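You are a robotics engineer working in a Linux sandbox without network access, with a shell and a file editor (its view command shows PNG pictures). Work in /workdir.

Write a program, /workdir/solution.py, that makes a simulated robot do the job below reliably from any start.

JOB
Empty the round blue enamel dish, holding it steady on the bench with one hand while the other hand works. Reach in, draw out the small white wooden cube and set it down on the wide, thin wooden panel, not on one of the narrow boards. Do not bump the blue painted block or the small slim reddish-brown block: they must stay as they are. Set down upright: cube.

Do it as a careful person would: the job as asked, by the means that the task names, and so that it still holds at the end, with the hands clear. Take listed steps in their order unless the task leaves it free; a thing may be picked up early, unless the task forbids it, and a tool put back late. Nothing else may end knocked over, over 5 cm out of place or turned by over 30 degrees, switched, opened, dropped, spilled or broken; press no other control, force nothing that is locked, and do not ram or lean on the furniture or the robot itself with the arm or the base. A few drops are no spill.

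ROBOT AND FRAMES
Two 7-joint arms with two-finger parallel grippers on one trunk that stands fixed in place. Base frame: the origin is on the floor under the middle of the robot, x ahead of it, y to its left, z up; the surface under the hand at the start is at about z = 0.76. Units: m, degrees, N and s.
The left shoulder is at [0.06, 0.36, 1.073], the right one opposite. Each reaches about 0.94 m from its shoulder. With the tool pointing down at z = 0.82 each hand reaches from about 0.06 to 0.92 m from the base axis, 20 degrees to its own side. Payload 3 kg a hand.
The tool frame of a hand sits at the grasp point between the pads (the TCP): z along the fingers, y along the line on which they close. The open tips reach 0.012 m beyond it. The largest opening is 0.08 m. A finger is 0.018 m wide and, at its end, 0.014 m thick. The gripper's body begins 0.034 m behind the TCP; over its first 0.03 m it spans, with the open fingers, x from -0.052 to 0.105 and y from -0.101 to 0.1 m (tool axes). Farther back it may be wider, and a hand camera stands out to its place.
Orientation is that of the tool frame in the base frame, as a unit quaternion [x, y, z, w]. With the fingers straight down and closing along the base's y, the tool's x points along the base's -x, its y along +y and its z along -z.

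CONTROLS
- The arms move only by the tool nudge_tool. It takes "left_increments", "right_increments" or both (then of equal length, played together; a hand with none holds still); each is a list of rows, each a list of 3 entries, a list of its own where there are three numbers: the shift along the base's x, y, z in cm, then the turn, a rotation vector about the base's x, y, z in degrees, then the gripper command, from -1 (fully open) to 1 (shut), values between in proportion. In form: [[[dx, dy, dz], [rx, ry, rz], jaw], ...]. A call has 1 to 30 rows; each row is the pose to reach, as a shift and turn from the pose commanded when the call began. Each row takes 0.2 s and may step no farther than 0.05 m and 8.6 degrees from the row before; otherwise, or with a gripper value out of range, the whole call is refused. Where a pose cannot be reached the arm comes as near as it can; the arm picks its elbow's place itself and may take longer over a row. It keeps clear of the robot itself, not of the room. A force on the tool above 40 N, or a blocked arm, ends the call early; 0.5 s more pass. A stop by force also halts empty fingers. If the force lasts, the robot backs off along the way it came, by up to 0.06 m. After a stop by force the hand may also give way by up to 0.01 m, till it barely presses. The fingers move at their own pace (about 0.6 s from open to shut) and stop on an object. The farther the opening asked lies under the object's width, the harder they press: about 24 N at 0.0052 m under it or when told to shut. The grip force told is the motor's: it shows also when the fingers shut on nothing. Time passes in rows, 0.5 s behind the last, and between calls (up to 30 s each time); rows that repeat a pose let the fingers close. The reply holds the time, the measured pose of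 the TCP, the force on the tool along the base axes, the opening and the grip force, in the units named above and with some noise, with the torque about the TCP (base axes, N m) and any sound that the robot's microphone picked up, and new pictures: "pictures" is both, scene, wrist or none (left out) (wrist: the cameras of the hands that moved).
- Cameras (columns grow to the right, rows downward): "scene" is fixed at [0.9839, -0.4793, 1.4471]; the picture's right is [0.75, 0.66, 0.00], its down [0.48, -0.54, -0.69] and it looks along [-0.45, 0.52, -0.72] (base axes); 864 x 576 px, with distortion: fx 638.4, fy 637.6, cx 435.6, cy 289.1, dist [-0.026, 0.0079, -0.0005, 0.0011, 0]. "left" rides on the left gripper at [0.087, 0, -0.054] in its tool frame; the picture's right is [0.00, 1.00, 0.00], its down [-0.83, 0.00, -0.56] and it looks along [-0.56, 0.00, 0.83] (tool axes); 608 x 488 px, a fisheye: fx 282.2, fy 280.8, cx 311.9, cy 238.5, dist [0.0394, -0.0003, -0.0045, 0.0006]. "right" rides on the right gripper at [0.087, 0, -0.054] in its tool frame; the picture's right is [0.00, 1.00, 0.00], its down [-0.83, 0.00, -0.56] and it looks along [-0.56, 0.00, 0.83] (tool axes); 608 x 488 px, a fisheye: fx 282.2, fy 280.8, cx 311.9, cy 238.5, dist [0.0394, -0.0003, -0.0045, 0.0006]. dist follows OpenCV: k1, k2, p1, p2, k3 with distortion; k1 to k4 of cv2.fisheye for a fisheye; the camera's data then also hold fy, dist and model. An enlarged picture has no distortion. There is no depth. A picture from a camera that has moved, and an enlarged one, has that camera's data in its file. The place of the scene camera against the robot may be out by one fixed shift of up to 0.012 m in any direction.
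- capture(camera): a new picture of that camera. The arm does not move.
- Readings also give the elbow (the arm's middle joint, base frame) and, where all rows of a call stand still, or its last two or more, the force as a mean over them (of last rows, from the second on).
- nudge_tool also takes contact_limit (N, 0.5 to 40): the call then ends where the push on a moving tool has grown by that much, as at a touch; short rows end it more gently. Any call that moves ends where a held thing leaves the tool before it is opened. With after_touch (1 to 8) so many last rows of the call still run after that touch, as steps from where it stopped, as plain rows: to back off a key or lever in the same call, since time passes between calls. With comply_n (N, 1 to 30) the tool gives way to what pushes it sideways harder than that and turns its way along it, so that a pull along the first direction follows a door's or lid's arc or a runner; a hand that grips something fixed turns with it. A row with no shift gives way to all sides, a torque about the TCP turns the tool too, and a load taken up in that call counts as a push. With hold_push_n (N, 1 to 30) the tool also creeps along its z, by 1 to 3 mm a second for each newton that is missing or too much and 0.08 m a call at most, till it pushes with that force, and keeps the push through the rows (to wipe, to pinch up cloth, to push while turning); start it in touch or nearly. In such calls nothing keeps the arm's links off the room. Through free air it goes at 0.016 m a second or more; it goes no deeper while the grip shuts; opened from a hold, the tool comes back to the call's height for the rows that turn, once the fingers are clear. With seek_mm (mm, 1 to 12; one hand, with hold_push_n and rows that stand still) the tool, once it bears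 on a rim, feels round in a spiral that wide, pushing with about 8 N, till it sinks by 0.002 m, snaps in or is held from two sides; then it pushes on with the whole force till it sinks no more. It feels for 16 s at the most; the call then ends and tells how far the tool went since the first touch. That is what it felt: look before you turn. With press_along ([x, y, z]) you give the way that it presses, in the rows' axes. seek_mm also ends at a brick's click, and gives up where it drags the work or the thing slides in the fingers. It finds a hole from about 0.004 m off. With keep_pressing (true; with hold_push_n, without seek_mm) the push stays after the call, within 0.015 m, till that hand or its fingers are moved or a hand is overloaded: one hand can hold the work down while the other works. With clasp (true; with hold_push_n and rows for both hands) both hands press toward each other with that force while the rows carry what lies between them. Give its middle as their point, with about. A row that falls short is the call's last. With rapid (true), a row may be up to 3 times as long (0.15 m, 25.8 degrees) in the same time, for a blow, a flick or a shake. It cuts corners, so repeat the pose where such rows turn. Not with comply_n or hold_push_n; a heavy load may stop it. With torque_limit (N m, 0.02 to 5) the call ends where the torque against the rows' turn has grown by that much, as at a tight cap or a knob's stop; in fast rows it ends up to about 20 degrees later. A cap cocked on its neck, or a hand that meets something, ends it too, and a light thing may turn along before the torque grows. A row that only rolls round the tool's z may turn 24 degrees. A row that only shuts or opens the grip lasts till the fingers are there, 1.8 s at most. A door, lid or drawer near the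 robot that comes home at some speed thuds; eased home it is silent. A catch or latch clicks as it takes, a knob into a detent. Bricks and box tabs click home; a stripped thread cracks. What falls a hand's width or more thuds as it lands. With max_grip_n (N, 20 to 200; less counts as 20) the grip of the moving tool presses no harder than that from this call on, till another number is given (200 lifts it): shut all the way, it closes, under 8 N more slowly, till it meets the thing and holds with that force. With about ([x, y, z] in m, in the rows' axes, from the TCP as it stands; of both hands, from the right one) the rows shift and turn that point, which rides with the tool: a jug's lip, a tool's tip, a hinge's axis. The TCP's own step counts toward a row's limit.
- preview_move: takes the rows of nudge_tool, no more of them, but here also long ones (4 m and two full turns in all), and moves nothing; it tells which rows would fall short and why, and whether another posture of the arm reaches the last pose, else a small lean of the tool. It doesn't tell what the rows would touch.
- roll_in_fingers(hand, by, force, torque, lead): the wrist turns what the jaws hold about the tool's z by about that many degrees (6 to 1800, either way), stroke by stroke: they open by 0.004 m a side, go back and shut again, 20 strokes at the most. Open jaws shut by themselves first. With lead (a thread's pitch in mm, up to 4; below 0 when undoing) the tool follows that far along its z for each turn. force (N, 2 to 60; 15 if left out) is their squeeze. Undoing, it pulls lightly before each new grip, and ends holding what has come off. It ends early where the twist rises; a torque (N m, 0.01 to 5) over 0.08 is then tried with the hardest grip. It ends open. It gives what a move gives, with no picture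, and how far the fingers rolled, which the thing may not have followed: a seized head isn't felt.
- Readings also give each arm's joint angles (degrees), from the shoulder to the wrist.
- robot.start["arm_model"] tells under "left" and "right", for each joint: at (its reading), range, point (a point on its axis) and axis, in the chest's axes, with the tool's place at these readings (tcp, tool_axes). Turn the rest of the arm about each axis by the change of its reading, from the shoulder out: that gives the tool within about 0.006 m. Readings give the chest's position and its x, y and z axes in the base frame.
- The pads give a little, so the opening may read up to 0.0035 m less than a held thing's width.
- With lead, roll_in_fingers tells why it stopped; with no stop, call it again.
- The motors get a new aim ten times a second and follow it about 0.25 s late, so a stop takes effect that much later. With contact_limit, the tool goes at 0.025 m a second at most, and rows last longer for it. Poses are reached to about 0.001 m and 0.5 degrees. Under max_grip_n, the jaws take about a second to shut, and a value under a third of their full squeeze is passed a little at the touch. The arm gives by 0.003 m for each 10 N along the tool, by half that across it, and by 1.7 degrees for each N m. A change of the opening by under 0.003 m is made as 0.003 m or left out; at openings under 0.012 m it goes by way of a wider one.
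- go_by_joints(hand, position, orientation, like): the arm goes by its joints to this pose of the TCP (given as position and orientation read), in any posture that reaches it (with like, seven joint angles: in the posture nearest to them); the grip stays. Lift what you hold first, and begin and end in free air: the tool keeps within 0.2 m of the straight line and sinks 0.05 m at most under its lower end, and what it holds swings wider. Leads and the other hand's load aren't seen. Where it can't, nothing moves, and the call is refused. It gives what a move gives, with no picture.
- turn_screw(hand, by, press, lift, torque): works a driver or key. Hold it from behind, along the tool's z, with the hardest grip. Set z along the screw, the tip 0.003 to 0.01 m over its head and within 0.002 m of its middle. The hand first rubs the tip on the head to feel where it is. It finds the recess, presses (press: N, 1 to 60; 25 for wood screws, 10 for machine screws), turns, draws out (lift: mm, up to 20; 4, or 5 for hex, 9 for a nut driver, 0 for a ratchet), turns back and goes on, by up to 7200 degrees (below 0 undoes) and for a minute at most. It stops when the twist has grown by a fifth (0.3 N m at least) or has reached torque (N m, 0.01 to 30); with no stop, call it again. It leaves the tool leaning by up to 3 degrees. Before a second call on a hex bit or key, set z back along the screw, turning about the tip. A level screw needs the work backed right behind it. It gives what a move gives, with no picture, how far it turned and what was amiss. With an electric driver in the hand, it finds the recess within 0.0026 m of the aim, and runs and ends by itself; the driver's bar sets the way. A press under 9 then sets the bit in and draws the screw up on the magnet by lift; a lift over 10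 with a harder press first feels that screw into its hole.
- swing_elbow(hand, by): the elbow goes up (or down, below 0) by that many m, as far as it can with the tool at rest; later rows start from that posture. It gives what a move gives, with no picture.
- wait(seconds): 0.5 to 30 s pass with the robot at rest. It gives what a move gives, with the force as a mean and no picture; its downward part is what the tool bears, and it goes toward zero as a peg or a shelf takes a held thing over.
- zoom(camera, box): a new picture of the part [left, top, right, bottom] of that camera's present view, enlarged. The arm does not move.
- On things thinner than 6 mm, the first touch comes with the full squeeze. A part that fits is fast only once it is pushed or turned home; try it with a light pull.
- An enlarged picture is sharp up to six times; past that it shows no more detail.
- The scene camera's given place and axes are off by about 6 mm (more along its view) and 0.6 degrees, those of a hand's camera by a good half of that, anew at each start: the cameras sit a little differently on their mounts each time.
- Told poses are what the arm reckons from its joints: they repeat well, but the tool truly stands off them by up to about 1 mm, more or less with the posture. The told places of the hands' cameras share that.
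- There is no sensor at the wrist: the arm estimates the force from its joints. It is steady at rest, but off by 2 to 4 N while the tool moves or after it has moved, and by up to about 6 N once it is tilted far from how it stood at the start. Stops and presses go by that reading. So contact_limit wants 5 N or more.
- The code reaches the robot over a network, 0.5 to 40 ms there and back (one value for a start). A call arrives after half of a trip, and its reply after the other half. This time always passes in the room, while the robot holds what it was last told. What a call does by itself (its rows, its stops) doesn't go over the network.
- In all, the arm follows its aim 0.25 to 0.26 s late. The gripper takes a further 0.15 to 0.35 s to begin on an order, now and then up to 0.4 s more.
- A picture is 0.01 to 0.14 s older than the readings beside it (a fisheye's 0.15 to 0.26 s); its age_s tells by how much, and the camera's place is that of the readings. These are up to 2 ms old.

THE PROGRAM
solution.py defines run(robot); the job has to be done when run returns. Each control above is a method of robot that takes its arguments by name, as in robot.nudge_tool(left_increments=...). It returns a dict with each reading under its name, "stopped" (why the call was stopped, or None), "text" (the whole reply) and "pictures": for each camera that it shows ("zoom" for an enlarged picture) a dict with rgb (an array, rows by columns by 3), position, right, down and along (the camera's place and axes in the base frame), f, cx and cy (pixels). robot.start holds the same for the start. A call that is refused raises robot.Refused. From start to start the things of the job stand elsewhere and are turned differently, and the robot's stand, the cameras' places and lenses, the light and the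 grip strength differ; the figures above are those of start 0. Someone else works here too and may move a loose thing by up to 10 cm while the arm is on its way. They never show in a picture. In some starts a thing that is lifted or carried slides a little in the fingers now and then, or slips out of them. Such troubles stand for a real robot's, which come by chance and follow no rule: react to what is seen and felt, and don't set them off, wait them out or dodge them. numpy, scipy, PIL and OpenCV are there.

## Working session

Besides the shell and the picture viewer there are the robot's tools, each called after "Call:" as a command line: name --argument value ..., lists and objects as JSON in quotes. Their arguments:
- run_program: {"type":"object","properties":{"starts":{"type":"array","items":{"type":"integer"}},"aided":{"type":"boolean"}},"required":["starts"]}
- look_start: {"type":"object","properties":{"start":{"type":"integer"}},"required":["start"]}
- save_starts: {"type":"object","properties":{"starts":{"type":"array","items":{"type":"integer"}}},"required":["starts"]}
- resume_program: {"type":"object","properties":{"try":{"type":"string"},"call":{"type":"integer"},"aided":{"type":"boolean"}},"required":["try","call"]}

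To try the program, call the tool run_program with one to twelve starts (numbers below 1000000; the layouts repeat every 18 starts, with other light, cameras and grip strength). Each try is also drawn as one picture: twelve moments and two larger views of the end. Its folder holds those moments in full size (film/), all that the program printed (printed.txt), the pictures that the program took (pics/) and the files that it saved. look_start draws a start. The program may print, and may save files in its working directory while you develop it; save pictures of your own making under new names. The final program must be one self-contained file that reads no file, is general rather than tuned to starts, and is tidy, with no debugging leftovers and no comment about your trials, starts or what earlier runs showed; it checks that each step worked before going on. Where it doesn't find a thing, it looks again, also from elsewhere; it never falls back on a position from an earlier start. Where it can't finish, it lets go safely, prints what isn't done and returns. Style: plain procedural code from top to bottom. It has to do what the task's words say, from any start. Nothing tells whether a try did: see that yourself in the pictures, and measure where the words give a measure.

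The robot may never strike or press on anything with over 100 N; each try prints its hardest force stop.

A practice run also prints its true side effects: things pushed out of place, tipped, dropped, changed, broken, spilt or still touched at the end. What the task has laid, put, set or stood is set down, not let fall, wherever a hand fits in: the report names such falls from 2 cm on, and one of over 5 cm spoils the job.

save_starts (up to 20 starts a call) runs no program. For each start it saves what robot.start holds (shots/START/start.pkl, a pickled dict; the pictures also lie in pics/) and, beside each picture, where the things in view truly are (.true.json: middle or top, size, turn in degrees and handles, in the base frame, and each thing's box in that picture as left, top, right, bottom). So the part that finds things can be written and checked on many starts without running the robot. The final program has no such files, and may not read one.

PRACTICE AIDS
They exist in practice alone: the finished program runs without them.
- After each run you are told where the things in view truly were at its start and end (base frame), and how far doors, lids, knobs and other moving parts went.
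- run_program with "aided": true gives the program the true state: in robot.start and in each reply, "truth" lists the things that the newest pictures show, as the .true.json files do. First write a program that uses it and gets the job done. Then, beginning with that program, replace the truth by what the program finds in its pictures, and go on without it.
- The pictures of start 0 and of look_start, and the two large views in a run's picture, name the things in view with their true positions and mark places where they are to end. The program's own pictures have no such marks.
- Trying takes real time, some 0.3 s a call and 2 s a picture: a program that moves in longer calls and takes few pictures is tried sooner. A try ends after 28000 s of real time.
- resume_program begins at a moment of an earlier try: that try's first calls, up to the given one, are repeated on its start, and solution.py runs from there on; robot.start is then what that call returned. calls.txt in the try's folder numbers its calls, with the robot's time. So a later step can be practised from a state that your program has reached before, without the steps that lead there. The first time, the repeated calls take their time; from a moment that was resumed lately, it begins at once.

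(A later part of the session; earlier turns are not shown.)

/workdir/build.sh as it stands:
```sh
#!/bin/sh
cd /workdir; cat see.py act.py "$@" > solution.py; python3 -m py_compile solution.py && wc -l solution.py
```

Call:
run_program --starts '[308]' --aided true

```text
start 308: the program ran to its end; ended at 59 s after 49 calls; force stops 0; side effects: none; picture: runs/023_start308/film.png
truly, at the start (base frame, m): enamel dish middle [0.588, -0.03, 0.778], turned -90.0 degrees; cube offcut middle [0.589, -0.031, 0.784], turned -90.0 degrees; spare panel top top [0.823, -0.03, 0.778], turned -90.0 degrees; painted offcut middle [0.818, 0.109, 0.793], turned -90.0 degrees; slim offcut middle [0.825, -0.172, 0.788], turned -90.0 degrees; yellow tape lock middle [0.765, -0.295, 0.799], slid to 0.0 (shut 0.0, open 0.01); yellow tape measure middle [0.758, -0.335, 0.795], turned 80.0 degrees; yellow tape hook middle [0.76, -0.323, 0.769], slid to -0.0 (shut 0.0, open 0.554); sanding block middle [0.768, 0.3, 0.775], turned -5.0 degrees; small try square middle [0.843, -0.52, 0.765], turned 0.0 degrees; tool drawer middle [0.593, 0.45, 0.632], slid to 0.0 (shut 0.0, open 0.32); red pencil middle [0.898, -0.38, 0.764], turned -10.0 degrees; spare panel middle [0.823, -0.03, 0.769], turned -89.0 degrees; front nail middle [0.918, 0.315, 0.818], slid to 0.0 (shut 0.0, open 0.029)
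truly, at the end (base frame, m): enamel dish middle [0.586, -0.029, 0.778], turned -92.0 degrees; cube offcut middle [0.776, -0.047, 0.798], turned -93.0 degrees; spare panel top top [0.823, -0.03, 0.778], turned -90.0 degrees; painted offcut middle [0.818, 0.109, 0.793], turned -90.0 degrees; slim offcut middle [0.825, -0.172, 0.788], turned -90.0 degrees; yellow tape lock middle [0.765, -0.295, 0.799], slid to 0.0 (shut 0.0, open 0.01); yellow tape measure middle [0.758, -0.335, 0.795], turned 80.0 degrees; yellow tape hook middle [0.76, -0.323, 0.769], slid to -0.0 (shut 0.0, open 0.554); sanding block middle [0.768, 0.3, 0.775], turned -5.0 degrees; front nail middle [0.918, 0.315, 0.818], slid to 0.0 (shut 0.0, open 0.029); small try square middle [0.843, -0.52, 0.765], turned 0.0 degrees; spare panel middle [0.823, -0.03, 0.769], turned -89.0 degrees; red pencil middle [0.898, -0.38, 0.764], turned -10.0 degrees; middle nail middle [0.978, 0.315, 0.818], slid to 0.0 (shut 0.0, open 0.029); nailed block middle [0.978, 0.315, 0.782], turned 0.0 degrees
truly, parts that move: yellow tape lock slides from 0 (shut) to 10 (open) mm: 0 at the start, 0 to 0 on the way, 0 at the end; yellow tape hook slides from 0 (shut) to 554 (open) mm: -0 at the start, -0 to -0 on the way, -0 at the end; tool drawer slides from 0 (shut) to 320 (open) mm: 0 at the start, 0 to 0 on the way, 0 at the end; front nail slides from 0 (shut) to 29 (open) mm: 0 at the start, 0 to 0 on the way, 0 at the end; middle nail slides from 0 (shut) to 29 (open) mm: 0 at the start, 0 to 0 on the way, 0 at the end; sundries drawer slides from 0 (shut) to 320 (open) mm: 0 at the start, 0 to 0 on the way, 0 at the end
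The dish is empty and the cube stands upright on the panel.
```

```bash
cd /workdir && python3 - <<'E'
import cv2,glob,numpy as np
fs=sorted(glob.glob('runs/021_start308/film/*.png'))
for f in fs:
    im=cv2.imread(f).astype(float);h,w=im.shape[:2]
    r=im[int(.75*h):,int(.33*w):int(.55*w)]
    m=np.clip(r[...,0]-r[...,2]-10,0,20)
    ys,xs=np.indices(m.shape);print(f[-12:],im.shape,np.round([(m*xs).sum()/m.sum(),(m*ys).sum()/m.sum()],2))
E
awk '$2>=62 && $2<=108' runs/021_start308/calls.txt | tr '\n' ';'; ls runs/021_start308/pics | grep -v json | tail -4; python3 mont.py 2>&1 | tail -2; cat mont.py
```

```text
lm/00_0s.png (400, 640, 3) [65.63 49.86]
m/01_18s.png (400, 640, 3) [65.64 50.07]
m/02_31s.png (400, 640, 3) [65.6 50. ]
m/03_48s.png (400, 640, 3) [65.59 49.99]
m/04_64s.png (400, 640, 3) [65.58 49.98]
m/05_76s.png (400, 640, 3) [65.63 50.04]
m/06_94s.png (400, 640, 3) [65.24 50.49]
/07_105s.png (400, 640, 3) [65.25 50.51]
/08_126s.png (400, 640, 3) [65.24 50.49]
/09_150s.png (400, 640, 3) [65.21 50.45]
/10_167s.png (400, 640, 3) [66.   51.35]
/11_186s.png (400, 640, 3) [64.82 49.8 ]
57 62.7 s nudge_tool;58 62.8 s capture;59 64.1 s nudge_tool;60 66.4 s nudge_tool;61 68.4 s nudge_tool;62 69.8 s nudge_tool;63 71.1 s nudge_tool;64 72.7 s nudge_tool;65 74.2 s nudge_tool;66 74.2 s capture;67 76.3 s nudge_tool;68 76.3 s capture;69 78.1 s nudge_tool;70 78.2 s capture;71 78.2 s zoom;72 80.0 s nudge_tool;73 81.1 s nudge_tool;74 81.1 s capture;75 82.6 s nudge_tool;76 85.0 s nudge_tool;77 86.5 s nudge_tool;78 87.8 s nudge_tool;79 89.0 s nudge_tool;80 90.5 s nudge_tool;81 92.0 s nudge_tool;82 93.7 s nudge_tool;83 93.8 s capture;84 95.6 s nudge_tool;85 95.7 s capture;86 97.4 s nudge_tool;87 97.5 s capture;88 97.5 s zoom;89 99.1 s nudge_tool;90 100.2 s nudge_tool;91 100.2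 s capture;92 101.8 s nudge_tool;93 103.1 s nudge_tool;94 103.1 s capture;95 105.0 s nudge_tool;96 105.1 s capture;97 106.8 s nudge_tool;98 106.9 s capture;99 106.9 s zoom;174_right.png
177_right.png
179_right.png
180_zoom.png
                   ~~~~~~~~^^^
IndexError: list index out of range
import sys
from PIL import Image
out,cols,scale=sys.argv[1],int(sys.argv[2]),float(sys.argv[3])
ims=[Image.open(f).convert('RGB') for f in sys.argv[4:]]
ims=[i.resize((int(i.width*scale),int(i.height*scale)),Image.LANCZOS) for i in ims]
w=max(i.width for i in ims);h=max(i.height for i in ims)
M=Image.new('RGB',(w*cols,h*((len(ims)+cols-1)//cols)))
for k,i in enumerate(ims): M.paste(i,(w*(k%cols),h*(k//cols)))
M.save(out)
```

```bash
cd /workdir && cat > solution.py <<'E'
def run(robot):
    s = robot.start
    print(s["time_s"], s["stopped"], s["right_position"], s["right_finger_gap"], s["right_wrist_force"])
    for t in robot.capture(camera="scene")["truth"]:
        if t["name"] in ("cube offcut", "spare panel top", "painted offcut"):
            print(t["name"], t.get("centre") or t.get("top"), t.get("tilt"))
E
```

```text
(no output)
```

Call:
resume_program --try "021_start308" --call 78 --aided true

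```text
start 308: the program ran to its end; ended at 88 s after 1 calls; force stops 0; side effects: offcut is still touched; screw dish is still touched; picture: runs/024_start308/film.png
truly, at the start (base frame, m): enamel dish middle [0.588, -0.03, 0.778], turned -90.0 degrees; cube offcut middle [0.589, -0.031, 0.784], turned -90.0 degrees; spare panel top top [0.823, -0.03, 0.778], turned -90.0 degrees; painted offcut middle [0.818, 0.109, 0.793], turned -90.0 degrees; slim offcut middle [0.825, -0.172, 0.788], turned -90.0 degrees; yellow tape lock middle [0.765, -0.295, 0.799], slid to 0.0 (shut 0.0, open 0.01); yellow tape measure middle [0.758, -0.335, 0.795], turned 80.0 degrees; yellow tape hook middle [0.76, -0.323, 0.769], slid to -0.0 (shut 0.0, open 0.554); sanding block middle [0.768, 0.3, 0.775], turned -5.0 degrees; small try square middle [0.843, -0.52, 0.765], turned 0.0 degrees; tool drawer middle [0.593, 0.45, 0.632], slid to 0.0 (shut 0.0, open 0.32); red pencil middle [0.898, -0.38, 0.764], turned -10.0 degrees; spare panel middle [0.823, -0.03, 0.769], turned -89.0 degrees; front nail middle [0.918, 0.315, 0.818], slid to 0.0 (shut 0.0, open 0.029)
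truly, at the end (base frame, m): enamel dish middle [0.585, -0.03, 0.778], turned -92.0 degrees; cube offcut middle [0.624, -0.138, 0.81], turned -90.0 degrees; spare panel top top [0.823, -0.03, 0.778], turned -90.0 degrees; painted offcut middle [0.818, 0.109, 0.793], turned -90.0 degrees; slim offcut middle [0.825, -0.172, 0.788], turned -90.0 degrees; sundries drawer middle [0.593, -0.01, 0.632], slid to 0.0 (shut 0.0, open 0.32); yellow tape lock middle [0.765, -0.295, 0.799], slid to 0.0 (shut 0.0, open 0.01); yellow tape hook middle [0.76, -0.323, 0.769], slid to -0.0 (shut 0.0, open 0.554); spare panel middle [0.823, -0.03, 0.769], turned -89.0 degrees; yellow tape measure middle [0.758, -0.335, 0.795], turned 80.0 degrees; sanding block middle [0.768, 0.3, 0.775], turned -5.0 degrees; red pencil middle [0.898, -0.38, 0.764], turned -10.0 degrees; planed board middle [1.003, -0.03, 0.775], turned -91.0 degrees; small try square middle [0.843, -0.52, 0.765], turned 0.0 degrees; felt waxing block middle [1.023, -0.33, 0.774], turned -80.0 degrees
truly, parts that move: yellow tape lock slides from 0 (shut) to 10 (open) mm: 0 at the start, 0 to 0 on the way, 0 at the end; yellow tape hook slides from 0 (shut) to 554 (open) mm: -0 at the start, -0 to -0 on the way, -0 at the end; tool drawer slides from 0 (shut) to 320 (open) mm: 0 at the start, 0 to 0 on the way, 0 at the end; front nail slides from 0 (shut) to 29 (open) mm: 0 at the start, 0 to 0 on the way, 0 at the end; sundries drawer slides from 0 (shut) to 320 (open) mm: 0 at the start, 0 to 0 on the way, 0 at the end
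87.8 None [0.6234, -0.1416, 0.8203] 0.039 [0.3, 1.4, -3.2]
cube offcut [0.624, -0.138, 0.81] 0
spare panel top [0.823, -0.03, 0.778] None
painted offcut [0.818, 0.109, 0.793] 0
```

Call:
resume_program --try "021_start308" --call 80 --aided true

```text
start 308: the program ran to its end; ended at 91 s after 1 calls; force stops 0; side effects: offcut tipped; screw dish is still touched; picture: runs/025_start308/film.png
truly, at the start (base frame, m): enamel dish middle [0.588, -0.03, 0.778], turned -90.0 degrees; cube offcut middle [0.589, -0.031, 0.784], turned -90.0 degrees; spare panel top top [0.823, -0.03, 0.778], turned -90.0 degrees; painted offcut middle [0.818, 0.109, 0.793], turned -90.0 degrees; slim offcut middle [0.825, -0.172, 0.788], turned -90.0 degrees; yellow tape lock middle [0.765, -0.295, 0.799], slid to 0.0 (shut 0.0, open 0.01); yellow tape measure middle [0.758, -0.335, 0.795], turned 80.0 degrees; yellow tape hook middle [0.76, -0.323, 0.769], slid to -0.0 (shut 0.0, open 0.554); sanding block middle [0.768, 0.3, 0.775], turned -5.0 degrees; small try square middle [0.843, -0.52, 0.765], turned 0.0 degrees; tool drawer middle [0.593, 0.45, 0.632], slid to 0.0 (shut 0.0, open 0.32); red pencil middle [0.898, -0.38, 0.764], turned -10.0 degrees; spare panel middle [0.823, -0.03, 0.769], turned -89.0 degrees; front nail middle [0.918, 0.315, 0.818], slid to 0.0 (shut 0.0, open 0.029)
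truly, at the end (base frame, m): enamel dish middle [0.585, -0.03, 0.778], turned -92.0 degrees; cube offcut middle [0.664, -0.112, 0.778], turned -106.0 degrees; spare panel top top [0.825, -0.03, 0.778], turned -90.0 degrees; painted offcut middle [0.819, 0.11, 0.793], turned -90.0 degrees; slim offcut middle [0.827, -0.172, 0.788], turned -90.0 degrees; spare panel middle [0.825, -0.03, 0.769], turned -89.0 degrees; yellow tape lock middle [0.765, -0.295, 0.799], slid to 0.0 (shut 0.0, open 0.01); yellow tape measure middle [0.758, -0.335, 0.795], turned 80.0 degrees; planed board middle [1.003, -0.03, 0.775], turned -91.0 degrees; red pencil middle [0.898, -0.38, 0.764], turned -10.0 degrees; sanding block middle [0.768, 0.3, 0.775], turned -5.0 degrees; felt waxing block middle [1.023, -0.33, 0.774], turned -80.0 degrees; rough board middle [1.123, -0.02, 0.775], turned -88.0 degrees; front nail middle [0.918, 0.315, 0.818], slid to 0.0 (shut 0.0, open 0.029); small try square middle [0.843, -0.52, 0.765], turned 0.0 degrees
truly, parts that move: yellow tape lock slides from 0 (shut) to 10 (open) mm: 0 at the start, 0 to 0 on the way, 0 at the end; yellow tape hook slides from 0 (shut) to 554 (open) mm: -0 at the start, -0 to -0 on the way, -0 at the end; tool drawer slides from 0 (shut) to 320 (open) mm: 0 at the start, 0 to 0 on the way, 0 at the end; front nail slides from 0 (shut) to 29 (open) mm: 0 at the start, 0 to 0 on the way, 0 at the end
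90.5 stopped in row 4 (right hand): the held thing left the tool; the commanded pose is now the measured one [0.7306, -0.0751, 0.82] 0.0 [0.5, 0.4, -0.8]
cube offcut [0.664, -0.112, 0.778] 90
spare panel top [0.825, -0.03, 0.778] None
painted offcut [0.819, 0.11, 0.793] 0
```

```bash
cd /workdir && python3 - <<'E'
import re,glob
# how far the held cube sat under the TCP, call by call, in the logged slip-prone tries
for R in ('020_start8','020_start204','020_start205','015_start8','015_start205','015_start208'):
    o=[]
    for l in open(f'runs/{R}/log.txt'):
        if 'set_gap right' in l and ('grip_cube' in l or 'take_cube' in l) or 'carry_cube' in l and 'set_gap' not in l and ' nud ' in l:
            z=eval(re.search(r'right (\[[^\]]*\])',l).group(1))[2]
            m=re.search(r"'cube', (\[[^\]]*\]), (\S+), (\d+)",l)
            if not m: continue
            c=eval(m.group(1))
            o.append(('\n  ' if 'set_gap' in l else '')+('LOST' if 'held thing' in l else '%.0f/%s'%(1e3*(z-c[2]),m.group(3))))
    print(R,*o)
E
```

```text
020_start8 
  10/0 LOST 
  18/90 18/90 19/90 19/90 18/90 
  10/90 
  10/90 10/90 10/90 10/90 10/90 
  10/90 9/90 7/8 6/7 
  11/0 LOST 
  10/0 9/0 9/0 9/0 9/0
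020_start204 
  14/0 LOST 
  15/0 LOST 
  18/90 18/89 18/90 LOST 
  10/90 11/90 11/90 10/90 10/90 
  11/90 11/90 10/90 11/90 10/90 
  11/90 11/90 11/8 LOST 
  23/90 23/90 22/90 23/90 22/90 
  10/90 11/90 11/8 11/7 
  11/0 LOST 
  10/0 LOST 
  10/0 9/0 10/1 10/0 10/0
020_start205 
  10/0 10/0 LOST 
  12/90 11/90 12/90 11/90 12/90 
  12/90 12/90 12/90 12/90 12/90 
  12/90 11/90 9/8 9/6 
  10/0 10/0 10/0 10/0 10/0
015_start8 
  9/1 LOST 
  10/90 LOST 
  15/90 15/90 15/90 15/90 15/90
015_start205 
  10/0 10/0 10/0 10/1 10/0
015_start208 
  10/0 10/0 10/1 10/0 9/0
```

```bash
cd /workdir && ./build.sh && cmp solution.py keep/v3.py && echo same && wc -l solution.py
```

```text
845 solution.py
same
845 solution.py
```

```bash
cd /workdir && cat solution.py | head -450
```

```text
"""Pinch the rim of the dish with the left hand; with the right, move the cube from it onto the panel."""
import itertools

import cv2
import numpy as np
from scipy.ndimage import uniform_filter1d
from scipy.spatial.transform import Rotation

BENCH_Z = 0.76
RIM_Z, RIM_RADIUS, WALL = BENCH_Z + 0.036, 0.0595, 0.002
FLOOR_Z, FLOOR_RADIUS = BENCH_Z + 0.004, 0.0415
PANEL_Z, PANEL_HALF = BENCH_Z + 0.018, np.array([0.24, 0.1075])
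CUBE_HEIGHT, CUBE_WIDTH = 0.04, 0.037
BLOCK_HEIGHT = 0.03

DOWN = Rotation.from_quat([0, 1, 0, 0])
UP = np.array([0.0, 0.0, 1.0])
SHOULDER = {"left": np.array([0.06, 0.36, 1.073]), "right": np.array([0.06, -0.36, 1.073])}
WRIST_NEAREST, WRIST_FARTHEST = 0.18, 0.705
WAY_IN = 0.12
FULL_GAP, RIM_GAP, NARROW_GAP = 0.08, 0.018, 0.012
TIPPING_LEAN, TIPPING_TILTS = -43, (49, -33)
TOUCH = 6
PASSES = 30


class Setback(Exception):
    """A step has not worked."""


# ---------------------------------------------------------------- geometry

def turn(axis, degrees):
    return Rotation.from_euler(axis, degrees, degrees=True)


def heading(degrees):
    """Unit vectors in the bench plane."""
    angle = np.radians(degrees)
    return np.stack([np.cos(angle), np.sin(angle)], -1)


def lift_to(xy, z):
    xy = np.asarray(xy, float)
    return np.concatenate([xy, np.broadcast_to(z, xy.shape[:-1])[..., None]], -1)


def grid(centre, half, step):
    """Points round a centre: rows run along x, columns along y."""
    counts = np.round(np.broadcast_to(half, 2) / step).astype(int)
    axes = [np.arange(-n, n + 1) * step for n in counts]
    return np.stack(np.meshgrid(*axes, indexing="ij"), -1) + centre


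def pose_of(state, hand):
    return np.array(state[hand + "_position"]), Rotation.from_quat(state[hand + "_orientation"])


def hand_boxes(gap):
    """A hand as boxes in its tool frame, each as its ranges in x, y and z."""
    boxes = [[(-0.018, 0.018), (-0.096, 0.096), (-0.046, -0.035)],
             [(-0.024, 0.024), (-0.101, 0.100), (-0.075, -0.046)],
             [(-0.030, 0.030), (-0.104, 0.100), (-0.103, -0.075)],
             [(-0.052, -0.025), (-0.016, 0.016), (-0.100, -0.053)],
             [(0.030, 0.075), (-0.006, 0.006), (-0.100, -0.065)],
             [(0.072, 0.106), (-0.015, 0.015), (-0.082, -0.055)],
             [(0.080, 0.100), (-0.015, 0.015), (-0.055, -0.044)],
             [(-0.042, 0.042), (-0.100, 0.095), (-0.155, -0.103)],
             [(-0.055, 0.055), (-0.055, 0.055), (-0.290, -0.155)]]
    for side in (-1, 1):
        for reach, z in ((0.014, (-0.008, 0.012)), (0.021, (-0.018, -0.008)), (0.027, (-0.036, -0.018))):
            boxes.append([(-0.009, 0.009), sorted((side * gap / 2, side * (gap / 2 + reach))), z])
    return np.array(boxes)


def box_points(box, step):
    """Points on the faces of a box."""
    axes = [np.linspace(low, high, int((high - low) / step) + 2) for low, high in box]
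    points = np.stack(np.meshgrid(*axes), -1).reshape(-1, len(box))
    return points[((points == box[:, 0]) | (points == box[:, 1])).any(1)]


# ---------------------------------------------------------------- pictures

def project(view, points):
    offset = points - view["position"]
    x, y, z = (offset @ view[axis] for axis in ("right", "down", "along"))
    k = view["dist"]
    if view["model"] == "fisheye":
        radius = np.hypot(x, y) + 1e-9
        angle = np.minimum(np.arctan2(radius, z), 1.5)
        scale = angle * np.polyval([k[3], k[2], k[1], k[0], 1], angle ** 2) / radius
    else:
        z = np.maximum(z, 0.01)
        scale = np.polyval([k[4], k[1], k[0], 1], np.minimum((x * x + y * y) / z ** 2, 2)) / z
    return np.stack([view["cx"] + view["f"] * x * scale, view["cy"] + view["fy"] * y * scale], -1)


def sample(view, name, points):
    """A layer of the picture where it shows these points; nan where it does not."""
    pixels = project(view, points).astype(np.float32).reshape(len(points), -1, 2)
    values = cv2.remap(view[name], pixels, None, cv2.INTER_LINEAR, borderValue=np.nan)
    return values.reshape(points.shape[:-1])


def make_view(state, camera, shifts):
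    """A picture with its camera's place corrected, and layers in which the hands are blanked out."""
    picture = state["pictures"][camera]
    view = {"model": None, "dist": np.zeros(5), "fy": picture["f"], **picture}
    hidden = np.zeros(view["rgb"].shape[:2], np.uint8)
    if camera in shifts:
        view["position"] = view["position"] + pose_of(state, camera)[1].apply(shifts[camera])
        for hand in ("left", "right"):
            position, rotation = pose_of(state, hand)
            for number, box in enumerate(hand_boxes(state[hand + "_finger_gap"])):
                if hand == camera and 1 <= number <= 8:
                    continue
                points = position + rotation.apply(box_points(box, 0.01))
                points = points[(points - view["position"]) @ view["along"] > 0.005]
                if len(points):
                    outline = cv2.convexHull(project(view, points).astype(np.int32))
                    cv2.fillConvexPoly(hidden, outline, 1)
    if view["model"] == "fisheye":
        rows, columns = np.indices(hidden.shape)
        hidden[np.hypot(columns - view["cx"], rows - view["cy"]) > 1.12 * view["f"]] = 1
    colour = np.log(cv2.GaussianBlur(view["rgb"].astype(np.float32), (0, 0), 0.8) + 10)
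    colour[hidden > 0] = np.nan
    red, green, blue = np.moveaxis(colour, -1, 0)
    white, teal = np.minimum(red, blue), green - red
    view.update(teal=teal, white=white, pale=white - 0.7 * teal, wood=white - 2 * teal, bright=colour.mean(-1))
    return view


def find_camera_shift(state, hand):
    """How far a wrist camera is off its told place, from where it sees its own finger pads."""
    view = make_view(state, hand, {})
    position, rotation = pose_of(state, hand)
    rays, targets = [], []
    for side in (-1, 1):
        corner = np.array([side * (state[hand + "_finger_gap"] / 2 + 0.0087), 0.0085])
        spots = grid(corner, 0.011, 0.0002)

        def light(offsets):
            yz = spots[:, :, None] + np.array(offsets) * [side, 1]
            points = np.insert(yz, 0, 0.009, axis=-1)
            return sample(view, "bright", position + rotation.apply(points.reshape(-1, 3)).reshape(points.shape))

        along, across = np.linspace(-0.013, -0.001, 7), np.linspace(-0.008, -0.001, 6)
        back = light([(0.0008, z) for z in along]) - light([(-0.0008, z) for z in along])
        tip = light([(y, 0.0008) for y in across]) - light([(y, -0.0008) for y in across])
        score = np.nan_to_num(back.mean(-1) + tip.mean(-1))
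        seen = spots.reshape(-1, 2)[score.argmax()]
        ray = np.insert(seen, 0, 0.009) - rotation.inv().apply(view["position"] - position)
        across_ray = np.eye(3) - np.outer(ray, ray) / (ray @ ray)
        rays.append(across_ray)
        targets.append(across_ray @ np.insert(corner - seen, 0, 0.0))
    shift, miss = np.linalg.lstsq(np.vstack(rays), np.concatenate(targets), rcond=None)[:2]
    if miss[0] > 0.0015 ** 2 or np.linalg.norm(shift) > 0.013:
        return None
    return shift


def mean_seen(values, least):
    """Mean over the last axis; nan where less than that share of it is seen."""
    seen = np.isfinite(values)
    mean = np.where(seen, values, 0).sum(-1) / np.maximum(seen.sum(-1), 1)
    return np.where(seen.mean(-1) >= least, mean, np.nan)


def best_spot(spots, score):
    score = np.nan_to_num(score, nan=-9)
    return spots.reshape(-1, spots.shape[-1])[score.argmax()], score.max()


def find_dish(view, near, reach):
    """Middle of the dish: a blue-green ring of the rim's size."""
    spokes = heading(np.arange(0, 360, 15))
    spots = grid(near, reach, 0.005)
    inner = sample(view, "teal", lift_to(spots[:, :, None] + 0.05 * spokes, RIM_Z))
    outer = sample(view, "teal", lift_to(spots[:, :, None] + 0.07 * spokes, RIM_Z))
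    centre, score = best_spot(spots, mean_seen(np.clip(inner - outer, -0.2, 0.2), 0.45))
    if score < 0.1:
        return None
    spokes = heading(np.arange(0, 360, 5))
    to_camera = view["position"] - lift_to(centre + RIM_RADIUS * spokes, RIM_Z)
    flare = (RIM_RADIUS - FLOOR_RADIUS) / (RIM_Z - BENCH_Z)
    spokes = spokes[(to_camera * lift_to(spokes, -flare)).sum(1) < 0]
    spots = grid(centre, 0.015, 0.0005)
    inner = sample(view, "teal", lift_to(spots[:, :, None] + (RIM_RADIUS - 0.0015) * spokes, RIM_Z))
    outer = sample(view, "teal", lift_to(spots[:, :, None] + (RIM_RADIUS + 0.0015) * spokes, RIM_Z))
    centre, score = best_spot(spots, mean_seen(np.clip(inner - outer, -0.3, 0.3), 0.4))
    return centre if score > 0.05 else None


def fit_rectangle(view, layer, z, near, reach, half, yaws, step, cap):
    """The rectangle whose weakest side, and whose sides as a whole, stand out most: middle, yaw, contrast."""
    counts = np.round(np.broadcast_to(half, 2) / step).astype(int)
    best = near, 0.0, -9.0
    for yaw in yaws:
        spots = near + grid(0, reach + (counts + 3) * step, step) @ heading([yaw, yaw + 90])
        image = sample(view, layer, lift_to(spots, z))
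        sides = []
        for axis in (0, 1):
            rise = np.clip(np.roll(image, -2, axis) - np.roll(image, 2, axis), -cap, cap)
            length = 2 * counts[1 - axis] - 1
            seen = uniform_filter1d(np.isfinite(rise).astype(float), length, 1 - axis)
            mean = uniform_filter1d(np.nan_to_num(rise), length, 1 - axis) / np.maximum(seen, 0.6)
            sides += [np.roll(mean, counts[axis], axis), -np.roll(mean, -counts[axis], axis)]
        inside = tuple(slice(n + 3, -n - 3) for n in counts)
        centre, score = best_spot(spots[inside], (np.mean(sides, 0) + np.min(sides, 0))[inside] / 2)
        if score > best[2]:
            best = centre, yaw, score
    return best


def spot_cube(view, near, reach):
    """The cube's rough place from any side: a patch of its size, paler than the bench and than all round it."""
    spots = grid(near, reach, 0.004)[:, :, None]
    middle = FLOOR_Z + CUBE_HEIGHT * 0.8
    inner = sample(view, "pale", lift_to(spots + grid(0, 0.012, 0.006).reshape(-1, 2), middle))
    outer = sample(view, "pale", lift_to(spots + 0.052 * heading(np.arange(0, 360, 15)), middle))
    sectors = mean_seen(outer.reshape(*outer.shape[:2], 8, 3), 0.5)
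    around = np.fmax(np.fmax.reduce(sectors, -1), np.nanmedian(inner))
    around[np.isnan(sectors).sum(-1) > 4] = np.nan
    spot, score = best_spot(spots, mean_seen(inner, 0.7) - around)
    return spot if score > 0.2 else None


def find_cube(view, near, reach, top):
    """The cube's top face: its corners, its middle and the directions in which its sides face."""
    centre, yaw, score = fit_rectangle(view, "white", top, near, reach, CUBE_WIDTH / 2, range(0, 90, 6), 0.00155, 0.4)
    if score < 0.12:
        return None
    lines = []
    for side in range(4):
        options = grid(0, (14, 14), 0.5).reshape(-1, 2) * [1, 0.0005] + [yaw + 90 * side, CUBE_WIDTH / 2]
        normal, tangent = heading(options[:, :1]), heading(options[:, :1] + 90)
        edge = centre + normal * options[:, 1:, None] + tangent * np.linspace(-0.013, 0.013, 27)[:, None]
        step = sample(view, "white", lift_to(edge - 0.0008 * normal, top))
        step = step - sample(view, "white", lift_to(edge + 0.0008 * normal, top))
        line, score = best_spot(options, mean_seen(step, 0.5))
        if score < 0.05:
            return None
        lines.append(line)
    faces, offsets = np.array(lines).T
    corners = centre + np.array([np.linalg.solve(heading(faces[[i - 1, i]]), offsets[[i - 1, i]]) for i in range(4)])
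    lengths = np.linalg.norm(corners - np.roll(corners, 1, 0), axis=1)
    if lengths.min() < 0.029 or lengths.max() > 0.047:
        return None
    return {"centre": corners.mean(0), "corners": corners, "faces": faces, "top": top}


def find_rings(view, cube):
    """From the growth rings on an end face of the cube: the line of the grain and the way to the rings' middle."""
    sides = lift_to((cube["corners"] + np.roll(cube["corners"], -1, 0)) / 2, cube["top"] - CUBE_HEIGHT / 2)
    normals = lift_to(heading(cube["faces"]), 0.0)
    faces = [(lift_to(cube["centre"], cube["top"]), UP, normals[0]), *zip(sides, normals, [UP] * 4)]
    spots = grid(0, 0.0145, 0.00025)
    best, best_strength = None, 0.016
    for middle, normal, way in faces:
        to_camera = view["position"] - middle
        if to_camera @ normal < 0.25 * np.linalg.norm(to_camera):
            continue
        axes = np.array([np.cross(way, normal), way])
        image = sample(view, "bright", middle + spots @ axes)
        ripple = cv2.GaussianBlur(image, (0, 0), 1.2) - cv2.GaussianBlur(image, (0, 0), 6)
        ripple = np.nan_to_num(np.clip(ripple, -0.04, 0.04))[::2, ::2].ravel()
        for inward, radius in itertools.product(heading(np.arange(0, 360, 2)), (0.04, 0.048, 0.06, 0.08)):
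            ring = (np.linalg.norm(spots[::2, ::2] - radius * inward, axis=-1) / 0.0005).astype(int).ravel()
            profile = np.bincount(ring, ripple) / np.maximum(np.bincount(ring), 1)
            strength = np.median(np.abs(profile[ring]))
            if strength > best_strength:
                best, best_strength = (normal, inward @ axes), strength
    return best


def find_panel(view, near, reach):
    """The wide panel, with the spots on it that are taken by something or can't be seen."""
    centre, yaw, _ = fit_rectangle(view, "wood", PANEL_Z, near, reach, PANEL_HALF, range(0, 180, 3), 0.004, 0.25)
    yaws = yaw + np.arange(-3, 3.1, 0.5)
    centre, yaw, score = fit_rectangle(view, "wood", PANEL_Z, centre, 0.016, PANEL_HALF, yaws, 0.002, 0.25)
    axes = heading([yaw, yaw + 90])
    spots = centre + grid(0, PANEL_HALF - 0.012, 0.003) @ axes
    odd = np.zeros(spots.shape[:2], bool)
    for layer, limit in (("teal", 0.05), ("bright", 0.2)):
        image = sample(view, layer, lift_to(spots, PANEL_Z))
        unseen = np.isnan(image)
        if score < 0.12 or unseen.mean() > 0.4:
            return None
        image = cv2.GaussianBlur(np.nan_to_num(image - np.nanmedian(image)), (0, 0), 1)
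        odd |= np.abs(image - cv2.GaussianBlur(np.clip(image, -limit, limit), (0, 0), 12)) > limit
    odd = cv2.morphologyEx(odd.astype(np.uint8), cv2.MORPH_OPEN, np.ones((3, 3)))
    spans = cv2.connectedComponentsWithStats(odd)[2][1:, [cv2.CC_STAT_WIDTH, cv2.CC_STAT_HEIGHT]]
    if odd.mean() > 0.25 or spans.max(initial=0) * 0.003 > 0.22:
        return None
    taken = (cv2.dilate(odd, np.ones((3, 3))) > 0) | unseen
    return {"centre": centre, "axes": axes, "taken": spots[::2, ::2][taken[::2, ::2]]}


# ---------------------------------------------------------------- planning

def leaning(lean, tilt):
    """The hand leant from the vertical towards a heading, with its camera on top."""
    return turn("z", lean) * turn("y", tilt) * DOWN


def backed(pose, distance, rise=0.0):
    """The pose drawn back along the fingers and raised."""
    return pose[0] - pose[1].apply(distance * UP) + rise * UP, pose[1]


def between(start, end, share):
    spin = (end[1] * start[1].inv()).as_rotvec()
    return start[0] + share * (end[0] - start[0]), Rotation.from_rotvec(share * spin) * start[1]


def spare_reach(hand, pose, way_in=WAY_IN):
    """How far the wrist keeps within its range from the shoulder, at the pose and on the way in to it."""
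    wrists = np.array([backed(pose, 0.207)[0], backed(pose, 0.207 + way_in)[0]])
    x, y, z = pose[1].inv().apply(SHOULDER[hand] - wrists).T
    distances = np.hypot(np.hypot(x, y) - 0.088, z)
    return min(distances.min() - WRIST_NEAREST, WRIST_FARTHEST - distances.max())


def viewpoints(origin, offsets):
    """Poses for looking with the right hand from round a point, as far as they are in reach."""
    poses = [(origin + offset, leaning(-90, 43)) for offset in offsets]
    return [pose for pose in poses if spare_reach("right", pose, 0) > 0]


def surface_points(pose, boxes, step):
    return pose[0] + pose[1].apply(np.vstack([box_points(box, step) for box in boxes]))


def clearance(pose, boxes, points):
    """Least distance between boxes at a pose and points."""
    local = pose[1].inv().apply(points - pose[0]).astype(np.float32)
    limits = np.asarray(boxes, np.float32)[..., None]
    outside = np.maximum(np.maximum(limits[:, :, 0] - local.T, local.T - limits[:, :, 1]), 0)
    return float(np.sqrt((outside ** 2).sum(1).min()))


def support(scene, spot):
    """What lies under a spot, and its height."""
    if np.linalg.norm(spot - scene["dish"]) < RIM_RADIUS:
        return "dish", FLOOR_Z
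    if edge_room(scene["panel"], spot) > 0:
        return "panel", PANEL_Z
    return "bench", BENCH_Z


def edge_room(panel, spot):
    return (PANEL_HALF - np.abs(panel["axes"] @ (spot - panel["centre"]))).min()


def block_spots(scene):
    """Spots of the panel that are taken by anything but the cube."""
    taken = scene["panel"]["taken"]
    return taken[np.linalg.norm(taken - scene["cube"]["centre"], axis=1) > 0.045]


def obstacle_points(scene):
    """The wall of the dish, the edge of the panel and whatever stands on it."""
    spokes = heading(np.arange(0, 360, 4))
    rings = np.linspace((FLOOR_RADIUS, FLOOR_Z), (RIM_RADIUS - WALL, RIM_Z), 8)
    points = [lift_to(scene["dish"] + radius * spokes, z) for radius, z in rings]
    edge = box_points(np.outer(PANEL_HALF, [-1, 1]), 0.008)
    points.append(lift_to(scene["panel"]["centre"] + edge @ scene["panel"]["axes"], PANEL_Z))
    points += [lift_to(block_spots(scene), PANEL_Z + share * BLOCK_HEIGHT) for share in (0.5, 1)]
    return np.vstack(points)


def jaw_lines(cube):
    """The four ways to close on two sides of the cube: the hand's lean, the middle between them, their distance."""
    lines = []
    for side in range(4):
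        closing = heading(cube["faces"][side - 3]) - heading(cube["faces"][side - 1])
        closing /= np.linalg.norm(closing)
        across = (cube["corners"] - cube["centre"]) @ closing
        middle = cube["centre"] + closing * (across.min() + across.max()) / 2
        lines.append((np.degrees(np.arctan2(-closing[0], closing[1])), middle, np.ptp(across)))
    return lines


def grasp_options(scene):
    """Ways for the right hand to take the cube by two sides without touching anything else."""
    cube, obstacles = scene["cube"], obstacle_points(scene)
    depths = ((0.01, 0.012), (0.005, 0.011), (0.001, 0.01), (-0.003, 0.008))
    options = []
    for lean, middle, width in jaw_lines(cube):
        tilts = [tilt for tilt in (25, 31, 37, 43, 49) if -105 - 0.7 * tilt <= lean <= -18]
        for tilt, back, (depth, play) in itertools.product(tilts, (0, 0.006), depths):
            pose = lift_to(middle + back * heading(lean), cube["top"] - depth), leaning(lean, tilt)
            room = clearance(pose, hand_boxes(width + play), obstacles)
            if room > 0.001 and spare_reach("right", pose) > 0:
                options.append({"pose": pose, "gap": width + play, "lean": lean, "depth": depth, "room": room})
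    return options


def best_grasp(options, left_pose):
    """The deepest grasp that leaves good room to the obstacles and to the left hand, or None."""
    left = surface_points(left_pose, hand_boxes(0.003), 0.01)
    best = None
    for option in options:
        apart = clearance(option["pose"], hand_boxes(option["gap"]), left)
        merit = np.tanh(min(option["room"] / 0.004, apart / 0.016)) + 30 * option["depth"]
        if apart > 0.006 and (best is None or merit > best["merit"]):
            best = dict(option, merit=merit)
    return best


def pinch_pose(dish, bearing):
    """The left hand laid low, its pads in line with the flared wall and just over the rim."""
    rotation = turn("z", bearing) * turn("x", -20) * turn("y", 57) * DOWN
    pad_corner = turn("z", bearing).apply([-0.004, RIM_RADIUS - 0.0055, RIM_Z - 0.009])
    return lift_to(dish, 0.0) + pad_corner - rotation.apply([-0.009, 0, 0.012]), rotation


def plan_pinch(scene):
    """Where on the rim to hold the dish so that the right hand has the best way to the cube."""
    cube, options = scene["cube"], grasp_options(scene)
    shares = np.linspace(0, 1, 12)[:, None, None]
    outline = (shares * cube["corners"] + (1 - shares) * np.roll(cube["corners"], 1, 0)).reshape(-1, 2)
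    cube_points = np.vstack([lift_to(outline, cube["top"] - depth) for depth in (0, 0.008, 0.016)])
    others = np.vstack([lift_to(block_spots(scene), PANEL_Z + BLOCK_HEIGHT), cube_points])
    best, best_merit = None, 0.0
    for bearing in range(5, 102, 8):
        pose = pinch_pose(scene["dish"], bearing)
        room = clearance(pose, hand_boxes(RIM_GAP), others)
        grasp = best_grasp(options, pose) if room > 0 and spare_reach("left", pose, 0) > 0 else None
        if grasp and grasp["merit"] * np.tanh(room / 0.002) > best_merit:
            best, best_merit = bearing, grasp["merit"] * np.tanh(room / 0.002)
    if best is None:
        raise Setback("there is no room for both hands at the dish")
    return best


def is_upright(scene):
    return scene["cube_up"][2] > 0.5


def tipping_spot(scene):
    """The spot of the bench where a lying cube is stood up: beside the panel, on the right hand's side of the dish."""
    centre, axes = scene["panel"]["centre"], scene["panel"]["axes"]
    along, across = axes @ (scene["dish"] - centre)
    return centre + [along - 0.17 * np.sign(axes[0, 1]), np.sign(across) * (PANEL_HALF[1] + 0.085)] @ axes


def plan_tipping(scene):
    """Grasp and landing that tip the cube over one edge towards upright, or None if it does not lie ready for that."""
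```

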